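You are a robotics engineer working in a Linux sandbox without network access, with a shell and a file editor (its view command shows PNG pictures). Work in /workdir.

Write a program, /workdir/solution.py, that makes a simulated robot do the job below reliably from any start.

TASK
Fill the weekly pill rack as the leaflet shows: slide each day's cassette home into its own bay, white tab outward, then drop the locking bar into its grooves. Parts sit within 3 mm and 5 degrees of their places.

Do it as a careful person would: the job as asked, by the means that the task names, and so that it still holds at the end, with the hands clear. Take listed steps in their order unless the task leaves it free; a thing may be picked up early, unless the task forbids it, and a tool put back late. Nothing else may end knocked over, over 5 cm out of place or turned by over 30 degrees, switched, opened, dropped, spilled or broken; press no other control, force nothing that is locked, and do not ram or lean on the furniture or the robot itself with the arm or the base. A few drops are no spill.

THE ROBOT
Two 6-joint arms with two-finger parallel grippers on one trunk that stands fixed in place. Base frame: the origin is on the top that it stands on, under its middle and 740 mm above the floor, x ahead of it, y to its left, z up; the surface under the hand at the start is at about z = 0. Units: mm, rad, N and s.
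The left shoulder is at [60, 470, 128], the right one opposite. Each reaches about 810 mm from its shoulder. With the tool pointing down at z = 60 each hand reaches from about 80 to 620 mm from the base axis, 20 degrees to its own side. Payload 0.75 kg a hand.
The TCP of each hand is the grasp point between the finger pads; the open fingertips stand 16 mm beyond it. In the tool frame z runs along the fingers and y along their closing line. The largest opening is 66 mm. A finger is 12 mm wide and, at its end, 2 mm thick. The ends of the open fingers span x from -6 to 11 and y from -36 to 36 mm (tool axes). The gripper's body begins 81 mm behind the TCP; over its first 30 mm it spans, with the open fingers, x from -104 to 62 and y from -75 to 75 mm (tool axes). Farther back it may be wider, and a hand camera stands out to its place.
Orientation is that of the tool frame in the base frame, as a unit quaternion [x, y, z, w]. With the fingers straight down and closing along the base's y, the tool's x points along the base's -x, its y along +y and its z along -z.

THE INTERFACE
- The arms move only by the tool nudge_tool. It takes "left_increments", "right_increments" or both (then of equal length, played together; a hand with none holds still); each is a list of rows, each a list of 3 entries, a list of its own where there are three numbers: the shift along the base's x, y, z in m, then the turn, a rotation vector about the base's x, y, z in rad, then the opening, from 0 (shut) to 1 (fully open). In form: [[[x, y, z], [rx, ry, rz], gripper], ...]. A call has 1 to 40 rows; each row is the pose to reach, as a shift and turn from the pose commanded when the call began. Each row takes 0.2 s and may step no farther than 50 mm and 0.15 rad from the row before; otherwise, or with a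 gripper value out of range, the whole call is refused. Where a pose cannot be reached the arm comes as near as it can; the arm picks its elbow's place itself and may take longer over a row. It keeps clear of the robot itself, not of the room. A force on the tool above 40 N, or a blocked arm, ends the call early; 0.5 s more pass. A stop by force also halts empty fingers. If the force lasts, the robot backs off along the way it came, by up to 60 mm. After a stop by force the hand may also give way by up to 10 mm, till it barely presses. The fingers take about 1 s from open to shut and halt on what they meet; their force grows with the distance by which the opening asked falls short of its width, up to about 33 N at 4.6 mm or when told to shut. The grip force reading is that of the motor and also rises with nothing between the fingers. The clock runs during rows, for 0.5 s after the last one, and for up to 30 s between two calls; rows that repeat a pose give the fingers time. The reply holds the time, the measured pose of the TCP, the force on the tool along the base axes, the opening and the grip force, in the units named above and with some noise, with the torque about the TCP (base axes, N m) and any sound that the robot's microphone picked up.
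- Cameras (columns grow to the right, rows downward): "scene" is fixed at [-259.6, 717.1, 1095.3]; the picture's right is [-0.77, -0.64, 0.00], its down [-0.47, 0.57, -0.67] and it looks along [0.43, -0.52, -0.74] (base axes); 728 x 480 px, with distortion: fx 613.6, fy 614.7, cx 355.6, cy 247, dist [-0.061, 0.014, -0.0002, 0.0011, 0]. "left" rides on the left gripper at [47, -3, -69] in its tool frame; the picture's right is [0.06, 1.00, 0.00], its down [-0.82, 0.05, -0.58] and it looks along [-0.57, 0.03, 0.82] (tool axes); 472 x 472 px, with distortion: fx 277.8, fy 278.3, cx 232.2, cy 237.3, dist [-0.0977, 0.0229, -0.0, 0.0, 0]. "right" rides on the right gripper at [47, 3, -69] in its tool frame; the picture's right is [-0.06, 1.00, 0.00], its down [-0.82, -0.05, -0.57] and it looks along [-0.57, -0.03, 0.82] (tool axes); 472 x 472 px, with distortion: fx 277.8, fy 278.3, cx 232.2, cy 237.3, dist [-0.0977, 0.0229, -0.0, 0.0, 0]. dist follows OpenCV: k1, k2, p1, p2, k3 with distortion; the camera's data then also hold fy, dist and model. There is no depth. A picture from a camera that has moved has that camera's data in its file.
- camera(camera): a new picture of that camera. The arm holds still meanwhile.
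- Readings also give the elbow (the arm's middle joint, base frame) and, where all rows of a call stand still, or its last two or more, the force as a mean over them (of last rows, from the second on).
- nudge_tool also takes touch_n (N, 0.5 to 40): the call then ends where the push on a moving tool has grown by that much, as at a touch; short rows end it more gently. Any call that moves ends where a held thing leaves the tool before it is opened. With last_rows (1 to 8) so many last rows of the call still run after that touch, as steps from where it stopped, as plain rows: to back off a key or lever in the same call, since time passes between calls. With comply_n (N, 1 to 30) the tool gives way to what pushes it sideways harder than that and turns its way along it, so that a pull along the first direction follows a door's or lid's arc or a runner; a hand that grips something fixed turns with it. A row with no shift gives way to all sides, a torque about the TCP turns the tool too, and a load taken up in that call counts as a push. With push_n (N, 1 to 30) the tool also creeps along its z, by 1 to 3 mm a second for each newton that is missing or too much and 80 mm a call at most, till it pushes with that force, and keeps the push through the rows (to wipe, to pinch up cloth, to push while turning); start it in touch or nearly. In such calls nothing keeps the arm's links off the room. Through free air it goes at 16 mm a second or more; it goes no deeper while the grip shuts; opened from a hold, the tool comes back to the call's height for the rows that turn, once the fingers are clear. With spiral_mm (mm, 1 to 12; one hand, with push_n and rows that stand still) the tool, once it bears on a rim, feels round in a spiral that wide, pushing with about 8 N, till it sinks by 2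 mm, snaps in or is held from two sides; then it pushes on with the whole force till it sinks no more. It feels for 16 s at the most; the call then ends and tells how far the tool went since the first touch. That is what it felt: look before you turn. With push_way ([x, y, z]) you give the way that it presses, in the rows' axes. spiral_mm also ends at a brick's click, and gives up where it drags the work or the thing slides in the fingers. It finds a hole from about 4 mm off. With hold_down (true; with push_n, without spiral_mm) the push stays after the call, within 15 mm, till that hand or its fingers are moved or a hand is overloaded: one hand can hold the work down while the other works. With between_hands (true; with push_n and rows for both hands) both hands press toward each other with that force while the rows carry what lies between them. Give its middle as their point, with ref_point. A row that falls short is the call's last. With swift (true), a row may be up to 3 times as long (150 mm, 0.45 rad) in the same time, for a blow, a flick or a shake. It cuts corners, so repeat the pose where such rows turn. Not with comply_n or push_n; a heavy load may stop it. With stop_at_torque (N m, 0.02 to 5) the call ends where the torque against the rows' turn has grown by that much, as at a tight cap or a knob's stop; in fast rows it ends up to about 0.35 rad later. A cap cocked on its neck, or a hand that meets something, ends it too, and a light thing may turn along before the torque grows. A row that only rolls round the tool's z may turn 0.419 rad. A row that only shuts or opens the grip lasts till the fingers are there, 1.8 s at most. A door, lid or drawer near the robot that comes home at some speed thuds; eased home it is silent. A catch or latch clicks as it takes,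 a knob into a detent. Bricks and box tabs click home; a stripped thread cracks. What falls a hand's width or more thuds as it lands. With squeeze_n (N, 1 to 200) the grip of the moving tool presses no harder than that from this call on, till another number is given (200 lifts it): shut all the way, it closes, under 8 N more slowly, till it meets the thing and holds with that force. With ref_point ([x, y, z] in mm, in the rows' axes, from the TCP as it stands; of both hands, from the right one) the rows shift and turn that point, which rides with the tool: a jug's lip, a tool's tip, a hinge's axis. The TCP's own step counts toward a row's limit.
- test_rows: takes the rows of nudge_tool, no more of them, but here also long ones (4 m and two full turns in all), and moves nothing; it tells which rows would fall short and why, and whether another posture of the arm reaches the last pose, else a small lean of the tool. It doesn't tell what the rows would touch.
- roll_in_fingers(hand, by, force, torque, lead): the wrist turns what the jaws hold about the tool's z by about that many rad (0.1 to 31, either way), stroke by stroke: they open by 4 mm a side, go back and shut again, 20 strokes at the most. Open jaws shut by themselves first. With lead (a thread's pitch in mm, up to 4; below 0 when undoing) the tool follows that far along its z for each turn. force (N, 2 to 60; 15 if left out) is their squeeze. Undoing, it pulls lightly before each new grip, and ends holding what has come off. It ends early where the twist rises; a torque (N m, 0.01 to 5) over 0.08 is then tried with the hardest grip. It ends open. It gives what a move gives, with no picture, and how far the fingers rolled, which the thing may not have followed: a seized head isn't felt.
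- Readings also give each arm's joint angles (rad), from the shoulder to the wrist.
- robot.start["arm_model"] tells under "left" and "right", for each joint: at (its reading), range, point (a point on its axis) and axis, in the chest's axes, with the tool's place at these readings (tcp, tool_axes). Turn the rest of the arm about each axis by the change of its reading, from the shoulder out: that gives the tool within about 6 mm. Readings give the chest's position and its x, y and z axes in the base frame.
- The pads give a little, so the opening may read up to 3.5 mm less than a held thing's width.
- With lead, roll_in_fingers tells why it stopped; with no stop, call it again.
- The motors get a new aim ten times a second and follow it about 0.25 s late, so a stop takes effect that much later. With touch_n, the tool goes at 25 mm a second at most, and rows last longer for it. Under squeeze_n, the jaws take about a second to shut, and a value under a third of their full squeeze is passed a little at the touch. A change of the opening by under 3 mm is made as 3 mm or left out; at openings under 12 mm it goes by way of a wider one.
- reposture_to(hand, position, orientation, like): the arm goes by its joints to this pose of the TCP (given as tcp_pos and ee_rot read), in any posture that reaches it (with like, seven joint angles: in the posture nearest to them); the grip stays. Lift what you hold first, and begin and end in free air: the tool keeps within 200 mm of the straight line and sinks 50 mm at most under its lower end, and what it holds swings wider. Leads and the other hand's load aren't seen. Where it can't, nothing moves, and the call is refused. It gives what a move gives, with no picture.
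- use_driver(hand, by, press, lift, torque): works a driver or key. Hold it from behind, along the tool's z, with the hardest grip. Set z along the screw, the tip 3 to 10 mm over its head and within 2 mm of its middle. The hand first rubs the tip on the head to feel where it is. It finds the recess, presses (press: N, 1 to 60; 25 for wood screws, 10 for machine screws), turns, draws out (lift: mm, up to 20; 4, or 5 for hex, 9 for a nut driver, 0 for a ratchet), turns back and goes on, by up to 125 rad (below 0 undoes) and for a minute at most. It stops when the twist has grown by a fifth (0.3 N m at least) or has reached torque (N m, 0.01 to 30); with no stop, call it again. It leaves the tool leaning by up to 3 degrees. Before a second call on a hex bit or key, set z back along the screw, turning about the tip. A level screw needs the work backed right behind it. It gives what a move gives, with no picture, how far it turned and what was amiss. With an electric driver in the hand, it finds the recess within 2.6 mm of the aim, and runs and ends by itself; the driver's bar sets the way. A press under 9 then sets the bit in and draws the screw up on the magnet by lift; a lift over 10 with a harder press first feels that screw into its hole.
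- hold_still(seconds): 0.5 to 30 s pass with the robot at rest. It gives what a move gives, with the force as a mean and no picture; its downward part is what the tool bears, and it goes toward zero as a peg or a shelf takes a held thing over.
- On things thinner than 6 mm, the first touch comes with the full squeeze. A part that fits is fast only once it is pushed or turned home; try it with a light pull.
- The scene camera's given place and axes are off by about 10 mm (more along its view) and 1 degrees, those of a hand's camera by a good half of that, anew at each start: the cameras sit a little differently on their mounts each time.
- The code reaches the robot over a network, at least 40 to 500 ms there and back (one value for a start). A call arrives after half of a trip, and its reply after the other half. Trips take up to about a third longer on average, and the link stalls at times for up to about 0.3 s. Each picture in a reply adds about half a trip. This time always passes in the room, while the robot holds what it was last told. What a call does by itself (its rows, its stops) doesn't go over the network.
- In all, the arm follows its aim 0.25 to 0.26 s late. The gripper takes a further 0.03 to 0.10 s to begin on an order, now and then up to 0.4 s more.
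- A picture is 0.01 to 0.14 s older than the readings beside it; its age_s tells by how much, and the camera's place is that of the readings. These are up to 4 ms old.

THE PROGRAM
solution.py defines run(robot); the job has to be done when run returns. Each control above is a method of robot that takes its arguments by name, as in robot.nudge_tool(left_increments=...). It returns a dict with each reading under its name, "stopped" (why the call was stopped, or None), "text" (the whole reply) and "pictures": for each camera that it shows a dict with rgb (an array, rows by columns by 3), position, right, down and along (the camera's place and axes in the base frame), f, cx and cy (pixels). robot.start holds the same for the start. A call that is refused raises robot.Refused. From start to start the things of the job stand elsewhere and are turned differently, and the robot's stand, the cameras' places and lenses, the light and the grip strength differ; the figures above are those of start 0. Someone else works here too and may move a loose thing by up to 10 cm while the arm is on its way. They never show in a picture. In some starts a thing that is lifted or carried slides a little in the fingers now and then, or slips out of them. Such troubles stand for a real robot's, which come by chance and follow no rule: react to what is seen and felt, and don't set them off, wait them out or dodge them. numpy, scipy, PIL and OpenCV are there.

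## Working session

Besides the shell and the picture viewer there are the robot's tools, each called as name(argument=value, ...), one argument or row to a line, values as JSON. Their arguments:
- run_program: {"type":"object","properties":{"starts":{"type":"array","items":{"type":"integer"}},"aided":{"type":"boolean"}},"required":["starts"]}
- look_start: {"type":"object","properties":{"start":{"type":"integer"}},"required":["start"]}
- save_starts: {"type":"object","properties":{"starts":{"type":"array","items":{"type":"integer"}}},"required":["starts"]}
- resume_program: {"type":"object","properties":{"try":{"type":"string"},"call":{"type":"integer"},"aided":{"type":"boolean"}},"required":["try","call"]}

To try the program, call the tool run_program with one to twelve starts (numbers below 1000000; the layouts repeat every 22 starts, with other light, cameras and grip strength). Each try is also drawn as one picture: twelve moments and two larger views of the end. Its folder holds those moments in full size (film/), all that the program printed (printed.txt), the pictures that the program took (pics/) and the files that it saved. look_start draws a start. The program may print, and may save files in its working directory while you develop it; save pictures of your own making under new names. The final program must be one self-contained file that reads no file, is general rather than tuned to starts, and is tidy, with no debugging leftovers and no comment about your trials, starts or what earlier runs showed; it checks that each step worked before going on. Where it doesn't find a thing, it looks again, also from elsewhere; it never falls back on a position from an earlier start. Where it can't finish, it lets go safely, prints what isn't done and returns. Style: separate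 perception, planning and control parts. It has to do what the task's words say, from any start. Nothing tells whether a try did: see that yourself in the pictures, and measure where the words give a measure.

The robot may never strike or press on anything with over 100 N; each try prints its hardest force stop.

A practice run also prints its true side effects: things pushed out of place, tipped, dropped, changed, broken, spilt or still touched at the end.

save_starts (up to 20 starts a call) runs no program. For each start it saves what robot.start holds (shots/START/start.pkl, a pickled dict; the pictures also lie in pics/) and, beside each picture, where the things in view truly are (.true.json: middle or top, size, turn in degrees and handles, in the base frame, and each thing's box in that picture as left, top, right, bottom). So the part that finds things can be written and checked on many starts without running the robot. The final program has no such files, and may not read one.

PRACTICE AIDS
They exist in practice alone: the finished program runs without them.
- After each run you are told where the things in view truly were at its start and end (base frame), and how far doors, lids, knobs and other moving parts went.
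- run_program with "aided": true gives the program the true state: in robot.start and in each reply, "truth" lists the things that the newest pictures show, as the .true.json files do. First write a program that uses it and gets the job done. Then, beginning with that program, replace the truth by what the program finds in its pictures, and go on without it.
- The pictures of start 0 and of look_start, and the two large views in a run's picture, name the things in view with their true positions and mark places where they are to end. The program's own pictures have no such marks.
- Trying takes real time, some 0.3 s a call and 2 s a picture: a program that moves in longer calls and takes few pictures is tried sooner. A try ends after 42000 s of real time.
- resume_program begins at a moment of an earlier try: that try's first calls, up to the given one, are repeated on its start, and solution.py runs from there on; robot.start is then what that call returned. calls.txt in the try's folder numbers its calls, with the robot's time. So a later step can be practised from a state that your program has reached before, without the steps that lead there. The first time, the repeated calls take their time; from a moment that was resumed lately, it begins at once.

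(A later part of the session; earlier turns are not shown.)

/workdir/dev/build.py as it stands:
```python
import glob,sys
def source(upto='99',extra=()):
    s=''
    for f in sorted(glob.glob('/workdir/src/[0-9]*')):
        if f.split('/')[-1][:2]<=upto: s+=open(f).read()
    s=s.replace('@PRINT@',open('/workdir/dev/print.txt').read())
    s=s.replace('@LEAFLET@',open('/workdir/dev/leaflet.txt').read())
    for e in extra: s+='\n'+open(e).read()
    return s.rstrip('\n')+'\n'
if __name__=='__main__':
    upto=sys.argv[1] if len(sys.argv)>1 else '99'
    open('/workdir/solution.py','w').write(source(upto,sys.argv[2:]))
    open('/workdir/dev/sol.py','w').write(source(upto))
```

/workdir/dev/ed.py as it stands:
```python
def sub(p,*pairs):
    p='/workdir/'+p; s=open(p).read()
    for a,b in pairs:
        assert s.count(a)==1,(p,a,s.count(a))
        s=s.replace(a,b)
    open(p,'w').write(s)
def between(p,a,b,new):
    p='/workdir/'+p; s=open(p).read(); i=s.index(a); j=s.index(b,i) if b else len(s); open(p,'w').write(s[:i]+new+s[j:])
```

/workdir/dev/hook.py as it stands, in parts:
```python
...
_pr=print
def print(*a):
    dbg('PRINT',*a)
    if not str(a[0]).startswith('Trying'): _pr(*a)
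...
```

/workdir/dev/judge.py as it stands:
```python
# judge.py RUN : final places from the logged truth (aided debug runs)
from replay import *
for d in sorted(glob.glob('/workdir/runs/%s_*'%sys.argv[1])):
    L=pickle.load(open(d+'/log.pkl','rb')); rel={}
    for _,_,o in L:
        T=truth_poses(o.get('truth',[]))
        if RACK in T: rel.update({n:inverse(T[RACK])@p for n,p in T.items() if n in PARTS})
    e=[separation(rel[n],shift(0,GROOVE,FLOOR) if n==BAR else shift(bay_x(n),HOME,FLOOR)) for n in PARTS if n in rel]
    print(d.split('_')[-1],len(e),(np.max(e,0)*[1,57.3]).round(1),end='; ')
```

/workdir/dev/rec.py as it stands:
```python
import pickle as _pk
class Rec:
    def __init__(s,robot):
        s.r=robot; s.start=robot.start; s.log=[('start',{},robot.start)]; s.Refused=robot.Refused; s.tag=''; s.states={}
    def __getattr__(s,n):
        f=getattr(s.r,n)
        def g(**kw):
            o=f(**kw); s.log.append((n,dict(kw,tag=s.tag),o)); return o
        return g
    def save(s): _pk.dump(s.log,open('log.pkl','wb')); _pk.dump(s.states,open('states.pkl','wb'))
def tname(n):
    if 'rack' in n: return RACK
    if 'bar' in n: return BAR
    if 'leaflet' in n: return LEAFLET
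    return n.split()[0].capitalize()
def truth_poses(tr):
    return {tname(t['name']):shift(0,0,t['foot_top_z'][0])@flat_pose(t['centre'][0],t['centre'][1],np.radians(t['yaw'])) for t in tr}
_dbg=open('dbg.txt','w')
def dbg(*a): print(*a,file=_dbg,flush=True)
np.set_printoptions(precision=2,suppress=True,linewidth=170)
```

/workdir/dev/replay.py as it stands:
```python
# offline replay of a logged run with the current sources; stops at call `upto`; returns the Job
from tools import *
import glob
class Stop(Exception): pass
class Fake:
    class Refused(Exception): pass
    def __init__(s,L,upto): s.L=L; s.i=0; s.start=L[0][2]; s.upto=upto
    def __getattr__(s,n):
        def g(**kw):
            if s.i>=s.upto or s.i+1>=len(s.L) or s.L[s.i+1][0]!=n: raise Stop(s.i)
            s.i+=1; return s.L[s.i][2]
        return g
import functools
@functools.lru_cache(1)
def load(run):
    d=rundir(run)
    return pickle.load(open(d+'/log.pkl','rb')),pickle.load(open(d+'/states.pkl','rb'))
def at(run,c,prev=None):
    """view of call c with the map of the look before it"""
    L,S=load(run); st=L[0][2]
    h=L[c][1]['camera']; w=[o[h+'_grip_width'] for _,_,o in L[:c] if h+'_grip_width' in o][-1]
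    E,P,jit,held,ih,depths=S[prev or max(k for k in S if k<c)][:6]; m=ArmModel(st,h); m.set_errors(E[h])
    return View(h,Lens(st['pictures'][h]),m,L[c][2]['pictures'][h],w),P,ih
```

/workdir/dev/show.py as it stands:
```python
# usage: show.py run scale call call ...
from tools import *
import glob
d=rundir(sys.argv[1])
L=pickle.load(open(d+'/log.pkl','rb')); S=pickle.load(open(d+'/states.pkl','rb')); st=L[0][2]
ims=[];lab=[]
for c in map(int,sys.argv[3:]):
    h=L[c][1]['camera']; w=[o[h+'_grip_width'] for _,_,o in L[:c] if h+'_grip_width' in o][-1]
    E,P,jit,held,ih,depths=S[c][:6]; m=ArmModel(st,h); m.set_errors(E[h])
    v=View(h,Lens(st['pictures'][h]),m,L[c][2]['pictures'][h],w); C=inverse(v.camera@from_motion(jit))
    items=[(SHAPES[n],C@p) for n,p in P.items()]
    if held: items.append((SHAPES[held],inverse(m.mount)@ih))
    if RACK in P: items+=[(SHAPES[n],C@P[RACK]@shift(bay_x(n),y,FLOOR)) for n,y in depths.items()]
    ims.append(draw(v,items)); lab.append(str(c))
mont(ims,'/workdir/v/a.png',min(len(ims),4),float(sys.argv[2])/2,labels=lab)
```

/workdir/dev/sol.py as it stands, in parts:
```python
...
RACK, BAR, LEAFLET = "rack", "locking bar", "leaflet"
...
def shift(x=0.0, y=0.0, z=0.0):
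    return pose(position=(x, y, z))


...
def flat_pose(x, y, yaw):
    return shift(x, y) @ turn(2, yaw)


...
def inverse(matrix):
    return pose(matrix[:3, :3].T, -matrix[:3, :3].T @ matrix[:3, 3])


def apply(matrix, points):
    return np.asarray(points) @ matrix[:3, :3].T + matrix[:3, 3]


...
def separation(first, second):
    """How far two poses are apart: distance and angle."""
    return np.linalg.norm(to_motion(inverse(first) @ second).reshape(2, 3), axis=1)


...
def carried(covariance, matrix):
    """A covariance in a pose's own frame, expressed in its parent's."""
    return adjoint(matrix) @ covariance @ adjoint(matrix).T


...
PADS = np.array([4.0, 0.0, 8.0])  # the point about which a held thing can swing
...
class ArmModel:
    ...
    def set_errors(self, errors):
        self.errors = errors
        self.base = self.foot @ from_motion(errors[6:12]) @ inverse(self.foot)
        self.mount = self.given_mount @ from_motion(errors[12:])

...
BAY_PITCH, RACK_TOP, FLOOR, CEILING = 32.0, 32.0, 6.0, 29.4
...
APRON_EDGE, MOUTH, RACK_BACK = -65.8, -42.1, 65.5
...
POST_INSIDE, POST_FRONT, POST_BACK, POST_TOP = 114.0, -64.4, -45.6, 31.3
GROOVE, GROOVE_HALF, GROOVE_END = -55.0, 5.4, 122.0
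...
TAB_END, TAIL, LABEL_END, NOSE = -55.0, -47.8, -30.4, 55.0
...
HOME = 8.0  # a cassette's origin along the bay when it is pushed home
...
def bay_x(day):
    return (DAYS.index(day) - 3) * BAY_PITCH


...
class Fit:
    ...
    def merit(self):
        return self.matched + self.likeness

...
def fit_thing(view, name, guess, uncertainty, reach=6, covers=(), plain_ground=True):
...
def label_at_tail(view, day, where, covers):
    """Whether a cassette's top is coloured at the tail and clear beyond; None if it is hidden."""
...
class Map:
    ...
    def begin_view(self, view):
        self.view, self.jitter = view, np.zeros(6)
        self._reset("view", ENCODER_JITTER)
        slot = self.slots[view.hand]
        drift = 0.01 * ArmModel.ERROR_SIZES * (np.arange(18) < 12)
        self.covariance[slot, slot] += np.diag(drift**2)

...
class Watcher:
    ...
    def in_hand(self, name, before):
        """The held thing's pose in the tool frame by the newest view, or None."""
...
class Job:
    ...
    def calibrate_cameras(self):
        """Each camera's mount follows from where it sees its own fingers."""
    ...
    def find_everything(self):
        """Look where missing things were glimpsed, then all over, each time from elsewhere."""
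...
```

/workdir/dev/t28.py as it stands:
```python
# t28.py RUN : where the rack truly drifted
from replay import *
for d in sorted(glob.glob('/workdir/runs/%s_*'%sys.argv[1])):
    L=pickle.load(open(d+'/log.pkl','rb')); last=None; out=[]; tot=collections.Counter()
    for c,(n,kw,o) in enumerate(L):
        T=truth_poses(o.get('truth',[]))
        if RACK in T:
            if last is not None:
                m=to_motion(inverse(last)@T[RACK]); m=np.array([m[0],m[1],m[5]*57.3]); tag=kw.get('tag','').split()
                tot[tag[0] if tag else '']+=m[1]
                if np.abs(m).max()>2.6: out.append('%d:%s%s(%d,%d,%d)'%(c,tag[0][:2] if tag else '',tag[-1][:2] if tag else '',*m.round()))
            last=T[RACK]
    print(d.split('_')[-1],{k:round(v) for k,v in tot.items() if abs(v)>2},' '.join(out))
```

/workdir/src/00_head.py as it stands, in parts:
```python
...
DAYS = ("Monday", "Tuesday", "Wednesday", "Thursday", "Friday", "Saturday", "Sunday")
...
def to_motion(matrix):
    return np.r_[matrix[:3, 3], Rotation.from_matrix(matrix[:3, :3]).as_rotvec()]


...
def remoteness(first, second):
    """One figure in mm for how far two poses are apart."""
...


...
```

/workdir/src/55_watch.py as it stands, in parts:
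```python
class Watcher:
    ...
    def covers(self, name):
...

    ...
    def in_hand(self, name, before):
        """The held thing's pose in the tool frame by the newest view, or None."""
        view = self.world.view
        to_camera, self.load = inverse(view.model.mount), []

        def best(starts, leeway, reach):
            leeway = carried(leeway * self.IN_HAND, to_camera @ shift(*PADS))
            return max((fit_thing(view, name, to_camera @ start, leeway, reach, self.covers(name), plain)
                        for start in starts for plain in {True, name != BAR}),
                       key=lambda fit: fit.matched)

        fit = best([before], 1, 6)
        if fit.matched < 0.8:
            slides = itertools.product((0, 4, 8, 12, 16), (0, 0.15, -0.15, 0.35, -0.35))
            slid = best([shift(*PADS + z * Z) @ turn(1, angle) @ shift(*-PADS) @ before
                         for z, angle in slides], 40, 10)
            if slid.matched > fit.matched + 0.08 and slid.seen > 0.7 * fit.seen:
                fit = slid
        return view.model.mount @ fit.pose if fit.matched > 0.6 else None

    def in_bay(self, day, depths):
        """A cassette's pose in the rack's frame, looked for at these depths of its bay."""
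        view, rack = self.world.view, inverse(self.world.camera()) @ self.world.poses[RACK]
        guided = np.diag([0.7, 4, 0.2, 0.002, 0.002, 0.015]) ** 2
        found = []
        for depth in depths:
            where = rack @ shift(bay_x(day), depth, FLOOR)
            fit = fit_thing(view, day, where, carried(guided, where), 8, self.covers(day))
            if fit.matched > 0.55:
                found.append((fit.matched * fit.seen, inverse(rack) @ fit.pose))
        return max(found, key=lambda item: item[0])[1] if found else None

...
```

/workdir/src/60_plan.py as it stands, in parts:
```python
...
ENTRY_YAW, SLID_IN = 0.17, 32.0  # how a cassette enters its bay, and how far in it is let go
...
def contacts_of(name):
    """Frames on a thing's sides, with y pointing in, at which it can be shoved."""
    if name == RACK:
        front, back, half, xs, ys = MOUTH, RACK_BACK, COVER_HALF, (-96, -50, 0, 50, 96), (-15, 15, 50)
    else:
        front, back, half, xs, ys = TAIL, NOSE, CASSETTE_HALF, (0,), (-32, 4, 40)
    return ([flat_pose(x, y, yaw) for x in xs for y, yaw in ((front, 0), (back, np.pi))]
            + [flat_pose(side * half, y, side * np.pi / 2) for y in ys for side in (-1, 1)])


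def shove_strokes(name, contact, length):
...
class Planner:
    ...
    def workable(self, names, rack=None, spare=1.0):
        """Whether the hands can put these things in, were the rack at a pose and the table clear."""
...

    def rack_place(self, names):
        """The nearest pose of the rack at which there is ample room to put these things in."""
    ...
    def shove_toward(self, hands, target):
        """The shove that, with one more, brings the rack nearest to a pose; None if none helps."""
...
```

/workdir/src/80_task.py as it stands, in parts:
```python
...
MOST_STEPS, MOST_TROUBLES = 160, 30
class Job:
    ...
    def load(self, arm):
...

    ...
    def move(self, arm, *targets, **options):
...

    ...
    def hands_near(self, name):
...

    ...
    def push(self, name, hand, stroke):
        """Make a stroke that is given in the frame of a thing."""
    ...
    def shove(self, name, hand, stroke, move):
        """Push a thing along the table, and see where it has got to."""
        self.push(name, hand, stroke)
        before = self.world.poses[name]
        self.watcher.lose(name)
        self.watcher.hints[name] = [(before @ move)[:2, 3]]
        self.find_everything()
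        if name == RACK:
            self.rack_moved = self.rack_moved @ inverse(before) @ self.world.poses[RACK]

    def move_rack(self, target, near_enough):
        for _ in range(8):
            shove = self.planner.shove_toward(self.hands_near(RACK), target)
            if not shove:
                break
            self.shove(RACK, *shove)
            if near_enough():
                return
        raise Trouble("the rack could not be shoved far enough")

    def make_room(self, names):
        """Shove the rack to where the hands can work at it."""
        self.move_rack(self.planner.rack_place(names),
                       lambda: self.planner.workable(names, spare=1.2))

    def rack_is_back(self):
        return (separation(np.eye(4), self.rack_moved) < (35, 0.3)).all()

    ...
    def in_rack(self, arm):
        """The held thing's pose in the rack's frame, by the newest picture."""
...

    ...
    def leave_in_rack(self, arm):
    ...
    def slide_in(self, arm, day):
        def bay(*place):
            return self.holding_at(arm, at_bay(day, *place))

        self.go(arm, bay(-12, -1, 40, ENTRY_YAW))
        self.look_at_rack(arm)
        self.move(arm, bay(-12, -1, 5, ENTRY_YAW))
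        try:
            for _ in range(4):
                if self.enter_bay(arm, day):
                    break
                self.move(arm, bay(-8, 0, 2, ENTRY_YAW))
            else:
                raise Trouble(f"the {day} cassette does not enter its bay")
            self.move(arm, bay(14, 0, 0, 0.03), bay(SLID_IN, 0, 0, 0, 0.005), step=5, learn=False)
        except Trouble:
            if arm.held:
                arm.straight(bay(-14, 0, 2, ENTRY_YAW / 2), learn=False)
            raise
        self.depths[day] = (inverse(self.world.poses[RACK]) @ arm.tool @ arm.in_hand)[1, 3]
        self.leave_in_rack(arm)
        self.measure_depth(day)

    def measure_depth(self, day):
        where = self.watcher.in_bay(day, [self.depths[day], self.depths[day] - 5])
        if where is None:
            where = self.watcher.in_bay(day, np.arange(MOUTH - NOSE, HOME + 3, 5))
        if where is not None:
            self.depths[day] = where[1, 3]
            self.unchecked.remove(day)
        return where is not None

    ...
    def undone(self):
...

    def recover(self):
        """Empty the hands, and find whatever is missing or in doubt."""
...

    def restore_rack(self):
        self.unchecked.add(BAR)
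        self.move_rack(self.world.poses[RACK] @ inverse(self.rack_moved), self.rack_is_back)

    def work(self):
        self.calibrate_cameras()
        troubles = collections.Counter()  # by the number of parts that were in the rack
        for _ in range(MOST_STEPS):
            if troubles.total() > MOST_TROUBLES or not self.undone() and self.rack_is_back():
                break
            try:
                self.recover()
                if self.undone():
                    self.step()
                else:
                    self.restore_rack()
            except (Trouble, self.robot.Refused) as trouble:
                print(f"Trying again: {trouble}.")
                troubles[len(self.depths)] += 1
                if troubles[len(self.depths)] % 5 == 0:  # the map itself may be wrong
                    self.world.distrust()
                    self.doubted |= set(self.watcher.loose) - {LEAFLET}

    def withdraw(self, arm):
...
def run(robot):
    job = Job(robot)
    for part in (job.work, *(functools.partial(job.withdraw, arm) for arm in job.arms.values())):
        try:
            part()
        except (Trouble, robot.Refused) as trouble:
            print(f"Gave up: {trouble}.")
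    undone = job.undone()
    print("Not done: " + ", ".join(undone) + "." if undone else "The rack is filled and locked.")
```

View /workdir/v/a.png

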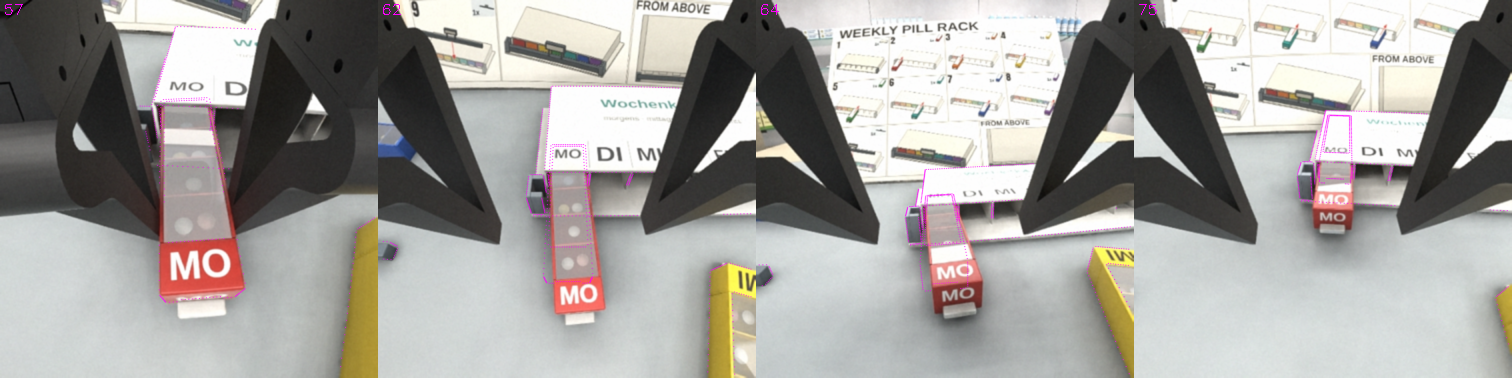

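```bash
cd /workdir && python - <<'E'
import sys; sys.path.insert(0,'dev')
from ed import *
sub('src/80_task.py',
("""            self.move(arm, bay(14, 0, 0, 0.03), bay(SLID_IN, 0, 0, 0, 0.005), step=5, learn=False)
""","""            # On the floor it slides; against the cover it would take the light rack along.
            low = -0.8 - max(apply(self.in_rack(arm), NOSE * Y)[2] - FLOOR, 0)
            self.move(arm, bay(14, 0, low, 0.03, 0.012), bay(SLID_IN, 0, low, 0, 0.005),
                      step=5, learn=False)
"""),
("""        self.depths[day] = (inverse(self.world.poses[RACK]) @ arm.tool @ arm.in_hand)[1, 3]
        self.leave_in_rack(arm)
        self.measure_depth(day)
""","""        self.depths[day] = MOUTH + SLID_IN - NOSE
        self.leave_in_rack(arm)
        self.measure_depth(day)
"""),
("""        where = self.watcher.in_bay(day, [self.depths[day], self.depths[day] - 5])
""","""        where = self.watcher.in_bay(day, self.depths[day] - np.arange(0, 30, 5))
"""),
("""        self.push(name, hand, stroke)
        before = self.world.poses[name]
""","""        if self.watcher.bar_in:
            self.unchecked.add(BAR)
        self.push(name, hand, stroke)
        before = self.world.poses[name]
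"""),
("""    def restore_rack(self):
        self.unchecked.add(BAR)
        self.move_rack(self.world.poses[RACK] @ inverse(self.rack_moved), self.rack_is_back)
""","""    def restore_rack(self):
        \"\"\"Give the rack a shove toward where it stood; False if it is there or none helps.\"\"\"
        shove = not self.rack_is_back() and self.planner.shove_toward(
            self.hands_near(RACK), self.world.poses[RACK] @ inverse(self.rack_moved))
        if shove:
            self.shove(RACK, *shove)
        return bool(shove)
"""),
("""            if troubles.total() > MOST_TROUBLES or not self.undone() and self.rack_is_back():
                break
            try:
                self.recover()
                if self.undone():
                    self.step()
                else:
                    self.restore_rack()
            except (Trouble, self.robot.Refused) as trouble:
                print(f"Trying again: {trouble}.")
                troubles[len(self.depths)] += 1
""","""            try:
                self.recover()
                if self.undone():
                    self.step()
                elif not self.restore_rack():
                    return
            except (Trouble, self.robot.Refused) as trouble:
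                if troubles.total() >= MOST_TROUBLES:
                    raise
                print(f"Trying again: {trouble}.")
                troubles[len(self.depths)] += 1
"""),
("""    def move_rack(self, target, near_enough):
        for _ in range(8):
""","""    def make_room(self, names):
        \"\"\"Shove the rack to where the hands can work at it.\"\"\"
        target = self.planner.rack_place(names)
        for _ in range(8):
"""),
("if near_enough():","if self.planner.workable(names, spare=1.2):"),
("""    def make_room(self, names):
        \"\"\"Shove the rack to where the hands can work at it.\"\"\"
        self.move_rack(self.planner.rack_place(names),
                       lambda: self.planner.workable(names, spare=1.2))

""",""),
("""else "The rack is filled and locked.")""","""else "The rack is filled and locked.")
    if not job.rack_is_back():
        print("The rack is not back where it stood.")"""))
sub('src/55_watch.py',
("""        guided = np.diag([0.7, 4, 0.2, 0.002, 0.002, 0.015]) ** 2
        found = []
        for depth in depths:
            where = rack @ shift(bay_x(day), depth, FLOOR)
            fit = fit_thing(view, day, where, carried(guided, where), 8, self.covers(day))
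            if fit.matched > 0.55:
""","""        covers, found = self.covers(day), []
        for depth in depths:
            where = rack @ shift(bay_x(day), depth, FLOOR)
            play = (0.7, 4, 0.2, 0.002, 0.002, 0.015) if depth > MOUTH else (2, 4, 0.7, 0.015, 0.002, 0.04)
            fit = fit_thing(view, day, where, carried(np.diag(play) ** 2, where), 8, covers)
            if fit.matched > 0.55 and (
                    depth > -15 or label_at_tail(view, day, fit.pose, covers) is not False):
"""))
sub('src/60_plan.py',
("""    return ([flat_pose(x, y, yaw) for x in xs for y, yaw in ((front, 0), (back, np.pi))]
            + [flat_pose(side * half, y, side * np.pi / 2) for y in ys for side in (-1, 1)])
""","""    return ([flat_pose(x, y, yaw) for x in xs for y, yaw in ((front, 0), (back, np.pi))]
            + [flat_pose(side * half, y, side * np.pi / 2) for y in ys for side in (-1, 1)]
            + [flat_pose(side * GROOVE_END, POST_BACK, np.pi) for side in (-1, 1) if name == RACK])
"""))
E
python dev/build.py 99 dev/rec.py dev/hook.py; cd dev; cat > t29.py <<'E'
# t29.py RUN : depth measurements redone vs truth
from look import *
import re
from multiprocessing import Pool
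def one(d):
    run=sys.argv[1]+'.'+d.split('start')[-1]; L,S=load(run); out=[]; c=None; dep={}
    for l in open(d+'/dbg.txt'):
        if m:=re.match(r'  look#(\d+)',l): c=int(m[1])
        if m:=re.match(r'> push_home (\w+)',l): dep[m[1]]=HOME-2
        if m:=re.match(r'> slide_in \w+ (\w+)',l): dep[m[1]]=MOUTH+SLID_IN-NOSE
        if m:=re.match(r'  depth (\w+) (\S+)',l):
            day=m[1]; W,wa,v,held,ih=before(run,c)
            for k in W.models: W.models[k].set_errors(S[c][0][k])
            W.poses.clear(); W.poses.update(S[c][1]); W.begin_view(v); W.jitter=S[c][2]
            w=wa.in_bay(day,dep[day]-np.arange(0,30,5))
            if w is None: w=wa.in_bay(day,np.arange(MOUTH-NOSE,HOME+3,5))
            T=truth_poses(L[c][2]['truth']); t=(inverse(T[RACK])@T[day])[1,3] if day in T and RACK in T else np.nan
            out.append((run,c,day,t,float(m[2]),np.nan if w is None else w[1,3])); dep[day]=float(m[2])
    return out
with Pool(2) as p: R=sum(p.map(one,sorted(glob.glob('/workdir/runs/%s_*'%sys.argv[1]))),[])
A=np.array([r[3:] for r in R])
for sel in (A[:,0]<-30,A[:,0]>-30): print(sel.sum(),'old',np.nanpercentile(A[sel,1]-A[sel,0],[0,5,50,95,100]),'new',np.nanpercentile(A[sel,2]-A[sel,0],[0,5,50,95,100]))
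for r in R:
    if not abs(r[5]-r[4])<1.5: print(r[:3],np.round(r[3:],1))
E
time python t29.py 022
```

```text
71 old [-1.94 -1.69 -0.8   0.38 13.97] new [-1.96 -1.63 -0.57  0.61  0.96]
167 old [-2.   -1.47 -0.58  0.16  0.51] new [-1.98 -1.47 -0.61  0.2   0.51]
('022.56', 62, 'Monday') [-84.  -70.  -85.3]
real	0m26.226s
user	0m42.311s
sys	0m0.786s
```

```bash
cd /workdir/dev && grep -B4 "Trouble.*call 358" ../runs/022_start49/dbg.txt | cut -c1-140;  grep -B7 -A5 "Trouble.*call 414" ../runs/022_start49/dbg.txt | cut -c1-140; python look.py 022.49 358 ih | head -5; python show.py 022.49 .8 $(grep -B1 "Trouble.*call \(358\|414\)" ../runs/022_start49/dbg.txt | grep -o "look#[0-9]*" | cut -c6-)
```

```text
> seat_bar left call 349
  swing l 6 z 93 miss [ 1.4 -0.   0.3] [-0. -1. -0.]
  look#351 l rac,loc slid [-0.   0.1 -0.2  6.2 -0.5  2.1] bar [ -1.2   3.1  20.6 287.8   0.1   1.1]
  look#358 l loc slid [  0.5  11.3 -17.4 358.5  -8.9  -3.1]
!! Trouble the rack is not where it was call 358
  look#387 l loc
> seat_bar left call 393
  swing l 6 z 94 miss [ 0.5  0.6 -0.7] [0. 2. 0.]
  look#395 l rac,loc slid [-0.   0.2  0.2 -5.  -2.2  3.3] bar [ -0.7   3.1  20.3 277.4  -2.7   3.4]
  look#402 l rac,loc slid [  0.3  11.7 -16.5 374.   -6.1   1.9] bar [  0.4  18.2  -9.6 655.2  -6.9   2.2]
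  look#408 l rac,loc slid [ 0.1  0.2 -3.8 37.9 -1.8 -0.6] bar [ -0.    3.7  -0.7 318.2  -3.3   0.8]
  look#414 l rac slid [0. 0. 0. 0. 0. 0.] bar [ -0.1   3.8   2.9 286.3  -1.7   0.7]
!! Trouble the locking bar has turned in the fingers call 414
PRINT Trying again: the locking bar has turned in the fingers.
> lay_down left  call 414
  swing l 6 z 122 miss [ 1.1  2.  -1.7] [ 0.  7. -6.]
  look#416 l loc slid [-0.   0.2 -0.1  4.7  0.1  0.6]
  look#421 l loc
  rack r7 seen 0.35 m 0.64 like 0.55 [-0.2  0.1 -0.1  2.   3.6  5.2]
  rack r10 seen 0.34 m 0.65 like 0.55 [-0.5 -0.5  0.1  1.7 -2.1 28.8]
  rack r20 seen 0.33 m 0.55 like 0.55 [ -0.7  -0.6  -0.   -2.2 -12.2  17.9]
  rack r10 seen 0.36 m 0.17 like 0.48 [  1.   -3.9  -0.2 -49.1 -21.5 -15. ]
  rack r20 seen 0.36 m 0.18 like 0.43 [  0.3   0.3  -2.8 -46.9 -46.8 -63. ]
```

View /workdir/v/a.png

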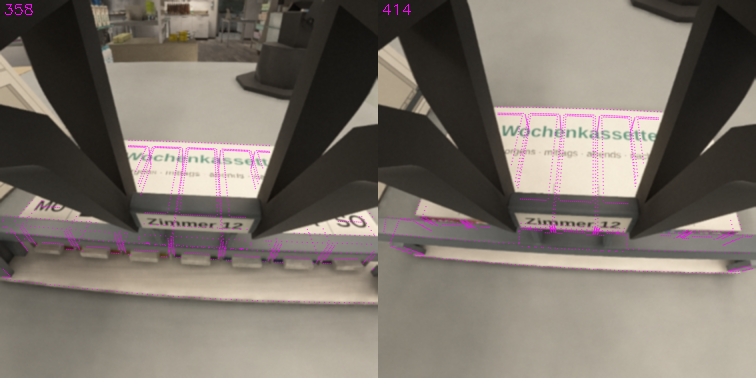

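```bash
cd /workdir/dev && sed -n '/^def bar_shape/,/^def leaflet_shape/p' ../src/20_models.in; cat > t30.py <<'E'
# t30.py RUN.. : in-hand fits: near fit vs best slid fit
from look import *
from multiprocessing import Pool
def one(d):
    run=d.split('/')[-1].replace('_start','.'); L,S=load(run); out=[]; cs=sorted(S); good=None
    for p,c in zip(cs,cs[1:]):
        if not S[c][3]: good=None; continue
        W,wa,v,held,ih=before(run,c); W.begin_view(v); fits=[]; ft=sol.fit_thing
        if good is None: good=S[c][4]
        def spy(*a,**k): fits.append(ft(*a,**k)); return fits[-1]
        sol.fit_thing=spy; r=wa.in_hand(held,good); sol.fit_thing=ft
        k=2 if held==BAR else 1; a=max(fits[:k],key=lambda f:f.matched); b=max(fits,key=lambda f:f.matched)
        out.append((run,c,held[:3],L[c][1]['tag'][:4],a.matched,a.seen,b.matched,b.seen,*(separation(good,r) if r is not None else (-1,-1))))
        if r is not None and held!=BAR: good=r
    return out
with Pool(2) as p: R=sum(p.map(one,sum((sorted(glob.glob('/workdir/runs/%s_*'%a)) for a in sys.argv[1:]),[])),[])
for n,t in (('loc','seat'),('loc','lay_'),('','slid')):
    print(n,t,np.percentile([r[4] for r in R if n in r[2] and r[3]==t],[0,2,10,50]))
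for r in R:
    if r[4]<.68 or r[8]>3 or r[8]<0: print(r[:4],np.round(r[4:],2))
E
python t30.py 022
```

```text
def bar_shape():
    """A rod that bears a sign on two legs; the sign has a white label on both faces."""
    shape = Shape(strip_pattern(shift(0, 0, ROD_TOP / 2), 2 * BAR_HALF, 13, 14))
    shape.add_silhouette(box((-BAR_HALF, BAR_HALF), (-ROD_HALF, ROD_HALF), (0.6, ROD_TOP)), 1)
    shape.add_silhouette(box((-SIGN_HALF, SIGN_HALF), (-SIGN_THICK, SIGN_THICK),
                             (SIGN_LOW, SIGN_TOP)), 1)
    for s in (-1, 1):
        shape.add_silhouette(box((s * 14.7, s * 17.6), (-3.5, 3.5), (ROD_TOP, SIGN_LOW)), 1)
        shape.add_frame(box((-21.2, 21.2), [s * SIGN_THICK] * 2, (29.2, 41.7)), -1)
    return shape


def leaflet_shape():
loc seat [0.66 0.72 0.74 0.78]
loc lay_ [0.83 0.84 0.85 0.89]
 slid [0.75 0.77 0.79 0.83]
('022.48', 387, 'loc', 'seat') [0.72 0.65 0.83 0.67 3.54 0.02]
('022.48', 393, 'loc', 'seat') [0.73 0.65 0.82 0.67 3.55 0.02]
('022.48', 405, 'loc', 'seat') [0.66 0.65 0.83 0.68 3.11 0.03]
('022.49', 358, 'loc', 'seat') [ 0.72  0.62  0.83  0.8  20.78  0.36]
('022.49', 402, 'loc', 'seat') [ 0.72  0.63  0.81  0.79 20.21  0.37]
('022.49', 465, 'loc', 'seat') [ 0.76  0.62  0.84  0.8  20.65  0.36]
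('022.53', 263, 'Fri', 'lay_') [0.42 0.92 0.89 0.91 2.12 0.15]
```

```bash
cd /workdir && grep -A4 "^def remoteness" src/00_head.py; python - <<'E'
import sys; sys.path.insert(0,'dev')
from ed import *
sub('src/55_watch.py',
("""        def best(starts, leeway, reach):
            leeway = carried(leeway * self.IN_HAND, to_camera @ shift(*PADS))
            return max((fit_thing(view, name, to_camera @ start, leeway, reach, self.covers(name), plain)
                        for start in starts for plain in {True, name != BAR}),
                       key=lambda fit: fit.matched)
""","""        def merit(fit):
            return fit.matched - remoteness(to_camera @ before, fit.pose) / 400

        def best(starts, leeway, reach):
            leeway = carried(leeway * self.IN_HAND, to_camera @ shift(*PADS))
            return max((fit_thing(view, name, to_camera @ start, leeway, reach, self.covers(name), plain)
                        for start in starts for plain in {True, name != BAR}), key=merit)
"""),
("if slid.matched > fit.matched + 0.08 and slid.seen","if merit(slid) > merit(fit) + 0.07 and slid.seen"))
E
python dev/build.py 99 dev/rec.py dev/hook.py; cd dev; python t30.py 022 | tail -5; python dry.py 0 0 22 | grep -E ">|of|\['" | cut -c1-170
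cat > pull.py <<'E'
def _w(self):
    self.calibrate_cameras(); self.find_everything()
    for d in DAYS[:2]:
        while d in self.undone(): self.recover(); self.step()
    self.rack_moved=flat_pose(5,50,-.1)
    global contacts_of
    _c=contacts_of; contacts_of=lambda n:_c(n)[-2:]
    for _ in range(6):
        r=self.restore_rack(); _pr(r,(to_motion(self.rack_moved)*[1,1,1,1,1,57.3])[[0,1,5]].round())
        if not r: break
Job.work=_w
E
cd ..; python dev/build.py 99 dev/rec.py dev/hook.py dev/pull.py
```

```text
def remoteness(first, second):
    """One figure in mm for how far two poses are apart."""
    return separation(first, second) @ (1, 100)


 slid [0.75 0.77 0.79 0.83]
('022.48', 387, 'loc', 'seat') [0.72 0.65 0.83 0.67 3.54 0.02]
('022.48', 393, 'loc', 'seat') [0.73 0.65 0.82 0.67 3.55 0.02]
('022.48', 405, 'loc', 'seat') [0.66 0.65 0.83 0.68 3.11 0.03]
('022.53', 263, 'Fri', 'lay_') [0.42 0.92 0.89 0.91 2.12 0.15]
10 13s gap 11 12  >ra(30,14) >ra(7,24) MorSP TulSP lolL WerSP ThlSP FrrSP SalSP SurL SulSP lolB >ra(25,10) []
13 11s gap 4 78  >ra(37,16) MorSPP TulL TurSPP WerSPP ThlSP FrrSP SalSP SurSP lolB >ra(4,5) []
15 14s gap 12 4  >ra(29,0) MorSPP TulL TurSPP WerSPP ThrSPP FrrSPP SalL SarSPP SurSPPP lolL lorB []
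22 of 22
```

run_program(
  starts=[56,65],
  aided=true,
)

```text
start 56: the program ran to its end; ended at 305 s after 117 calls; force stops 0; side effects: none; picture: runs/023_start56/film.png
truly, at the start (base frame, mm): weekly pill rack middle [383.0, -153.0, 16.0], turned -89.0 degrees; monday pill cassette middle [83.0, -294.0, 11.0], turned -93.0 degrees; tuesday pill cassette middle [107.0, 109.0, 11.0], turned -157.0 degrees; wednesday pill cassette middle [234.0, -152.0, 11.0], turned 69.0 degrees; thursday pill cassette middle [194.0, -33.0, 11.0], turned 28.0 degrees; friday pill cassette middle [397.0, -486.0, 11.0], turned -92.0 degrees; saturday pill cassette middle [426.0, 149.0, 11.0], turned 169.0 degrees; sunday pill cassette middle [427.0, -408.0, 11.0], turned -112.0 degrees; locking bar middle [317.0, 198.0, 22.0], turned -94.0 degrees; leaflet middle [596.0, -93.0, 133.0], turned -96.0 degrees
truly, at the end (base frame, mm): weekly pill rack middle [369.0, -150.0, 16.0], turned -82.0 degrees; monday pill cassette middle [362.0, -53.0, 17.0], turned -82.0 degrees; tuesday pill cassette middle [367.0, -86.0, 17.0], turned -82.0 degrees; wednesday pill cassette middle [234.0, -152.0, 11.0], turned 69.0 degrees; thursday pill cassette middle [115.0, -59.0, 11.0], turned 1.0 degrees; friday pill cassette middle [397.0, -486.0, 11.0], turned -92.0 degrees; saturday pill cassette middle [426.0, 149.0, 11.0], turned 169.0 degrees; sunday pill cassette middle [427.0, -408.0, 11.0], turned -112.0 degrees; locking bar middle [317.0, 198.0, 22.0], turned -94.0 degrees
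True [ 3. 33.  3.]
False [ 3. 33.  3.]
Not done: Wednesday, Thursday, Friday, Saturday, Sunday, locking bar.

start 65: the program ran to its end; ended at 329 s after 133 calls; force stops 0; side effects: none; picture: runs/023_start65/film.png
truly, at the start (base frame, mm): weekly pill rack middle [347.0, -96.0, 16.0], turned -99.0 degrees; monday pill cassette middle [330.0, -374.0, 11.0], turned 66.0 degrees; tuesday pill cassette middle [226.0, 258.0, 11.0], turned -86.0 degrees; wednesday pill cassette middle [193.0, -43.0, 11.0], turned -8.0 degrees; thursday pill cassette middle [535.0, 242.0, 11.0], turned -29.0 degrees; friday pill cassette middle [498.0, -367.0, 11.0], turned -20.0 degrees; saturday pill cassette middle [188.0, 155.0, 11.0], turned 118.0 degrees; sunday pill cassette middle [117.0, -223.0, 11.0], turned -58.0 degrees; locking bar middle [398.0, 271.0, 22.0], turned -90.0 degrees; leaflet middle [581.0, -63.0, 133.0], turned -88.0 degrees
truly, at the end (base frame, mm): weekly pill rack middle [329.0, -92.0, 16.0], turned -89.0 degrees; monday pill cassette middle [336.0, 4.0, 17.0], turned -90.0 degrees; tuesday pill cassette middle [336.0, -28.0, 17.0], turned -90.0 degrees; wednesday pill cassette middle [120.0, 1.0, 11.0], turned -9.0 degrees; thursday pill cassette middle [535.0, 242.0, 11.0], turned -29.0 degrees; friday pill cassette middle [498.0, -367.0, 11.0], turned -20.0 degrees; saturday pill cassette middle [188.0, 155.0, 11.0], turned 118.0 degrees; sunday pill cassette middle [117.0, -223.0, 11.0], turned -58.0 degrees; locking bar middle [398.0, 271.0, 22.0], turned -90.0 degrees
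True [ 2. 30.  5.]
False [ 2. 30.  5.]
Not done: Wednesday, Thursday, Friday, Saturday, Sunday, locking bar.
```

```bash
cd /workdir && python dev/build.py 99 dev/rec.py dev/hook.py; rm -f runs/023*/log.pkl; df -h /workdir | tail -1
```

```text
/dev/vda        252G  3.1G   79G   4% /
```

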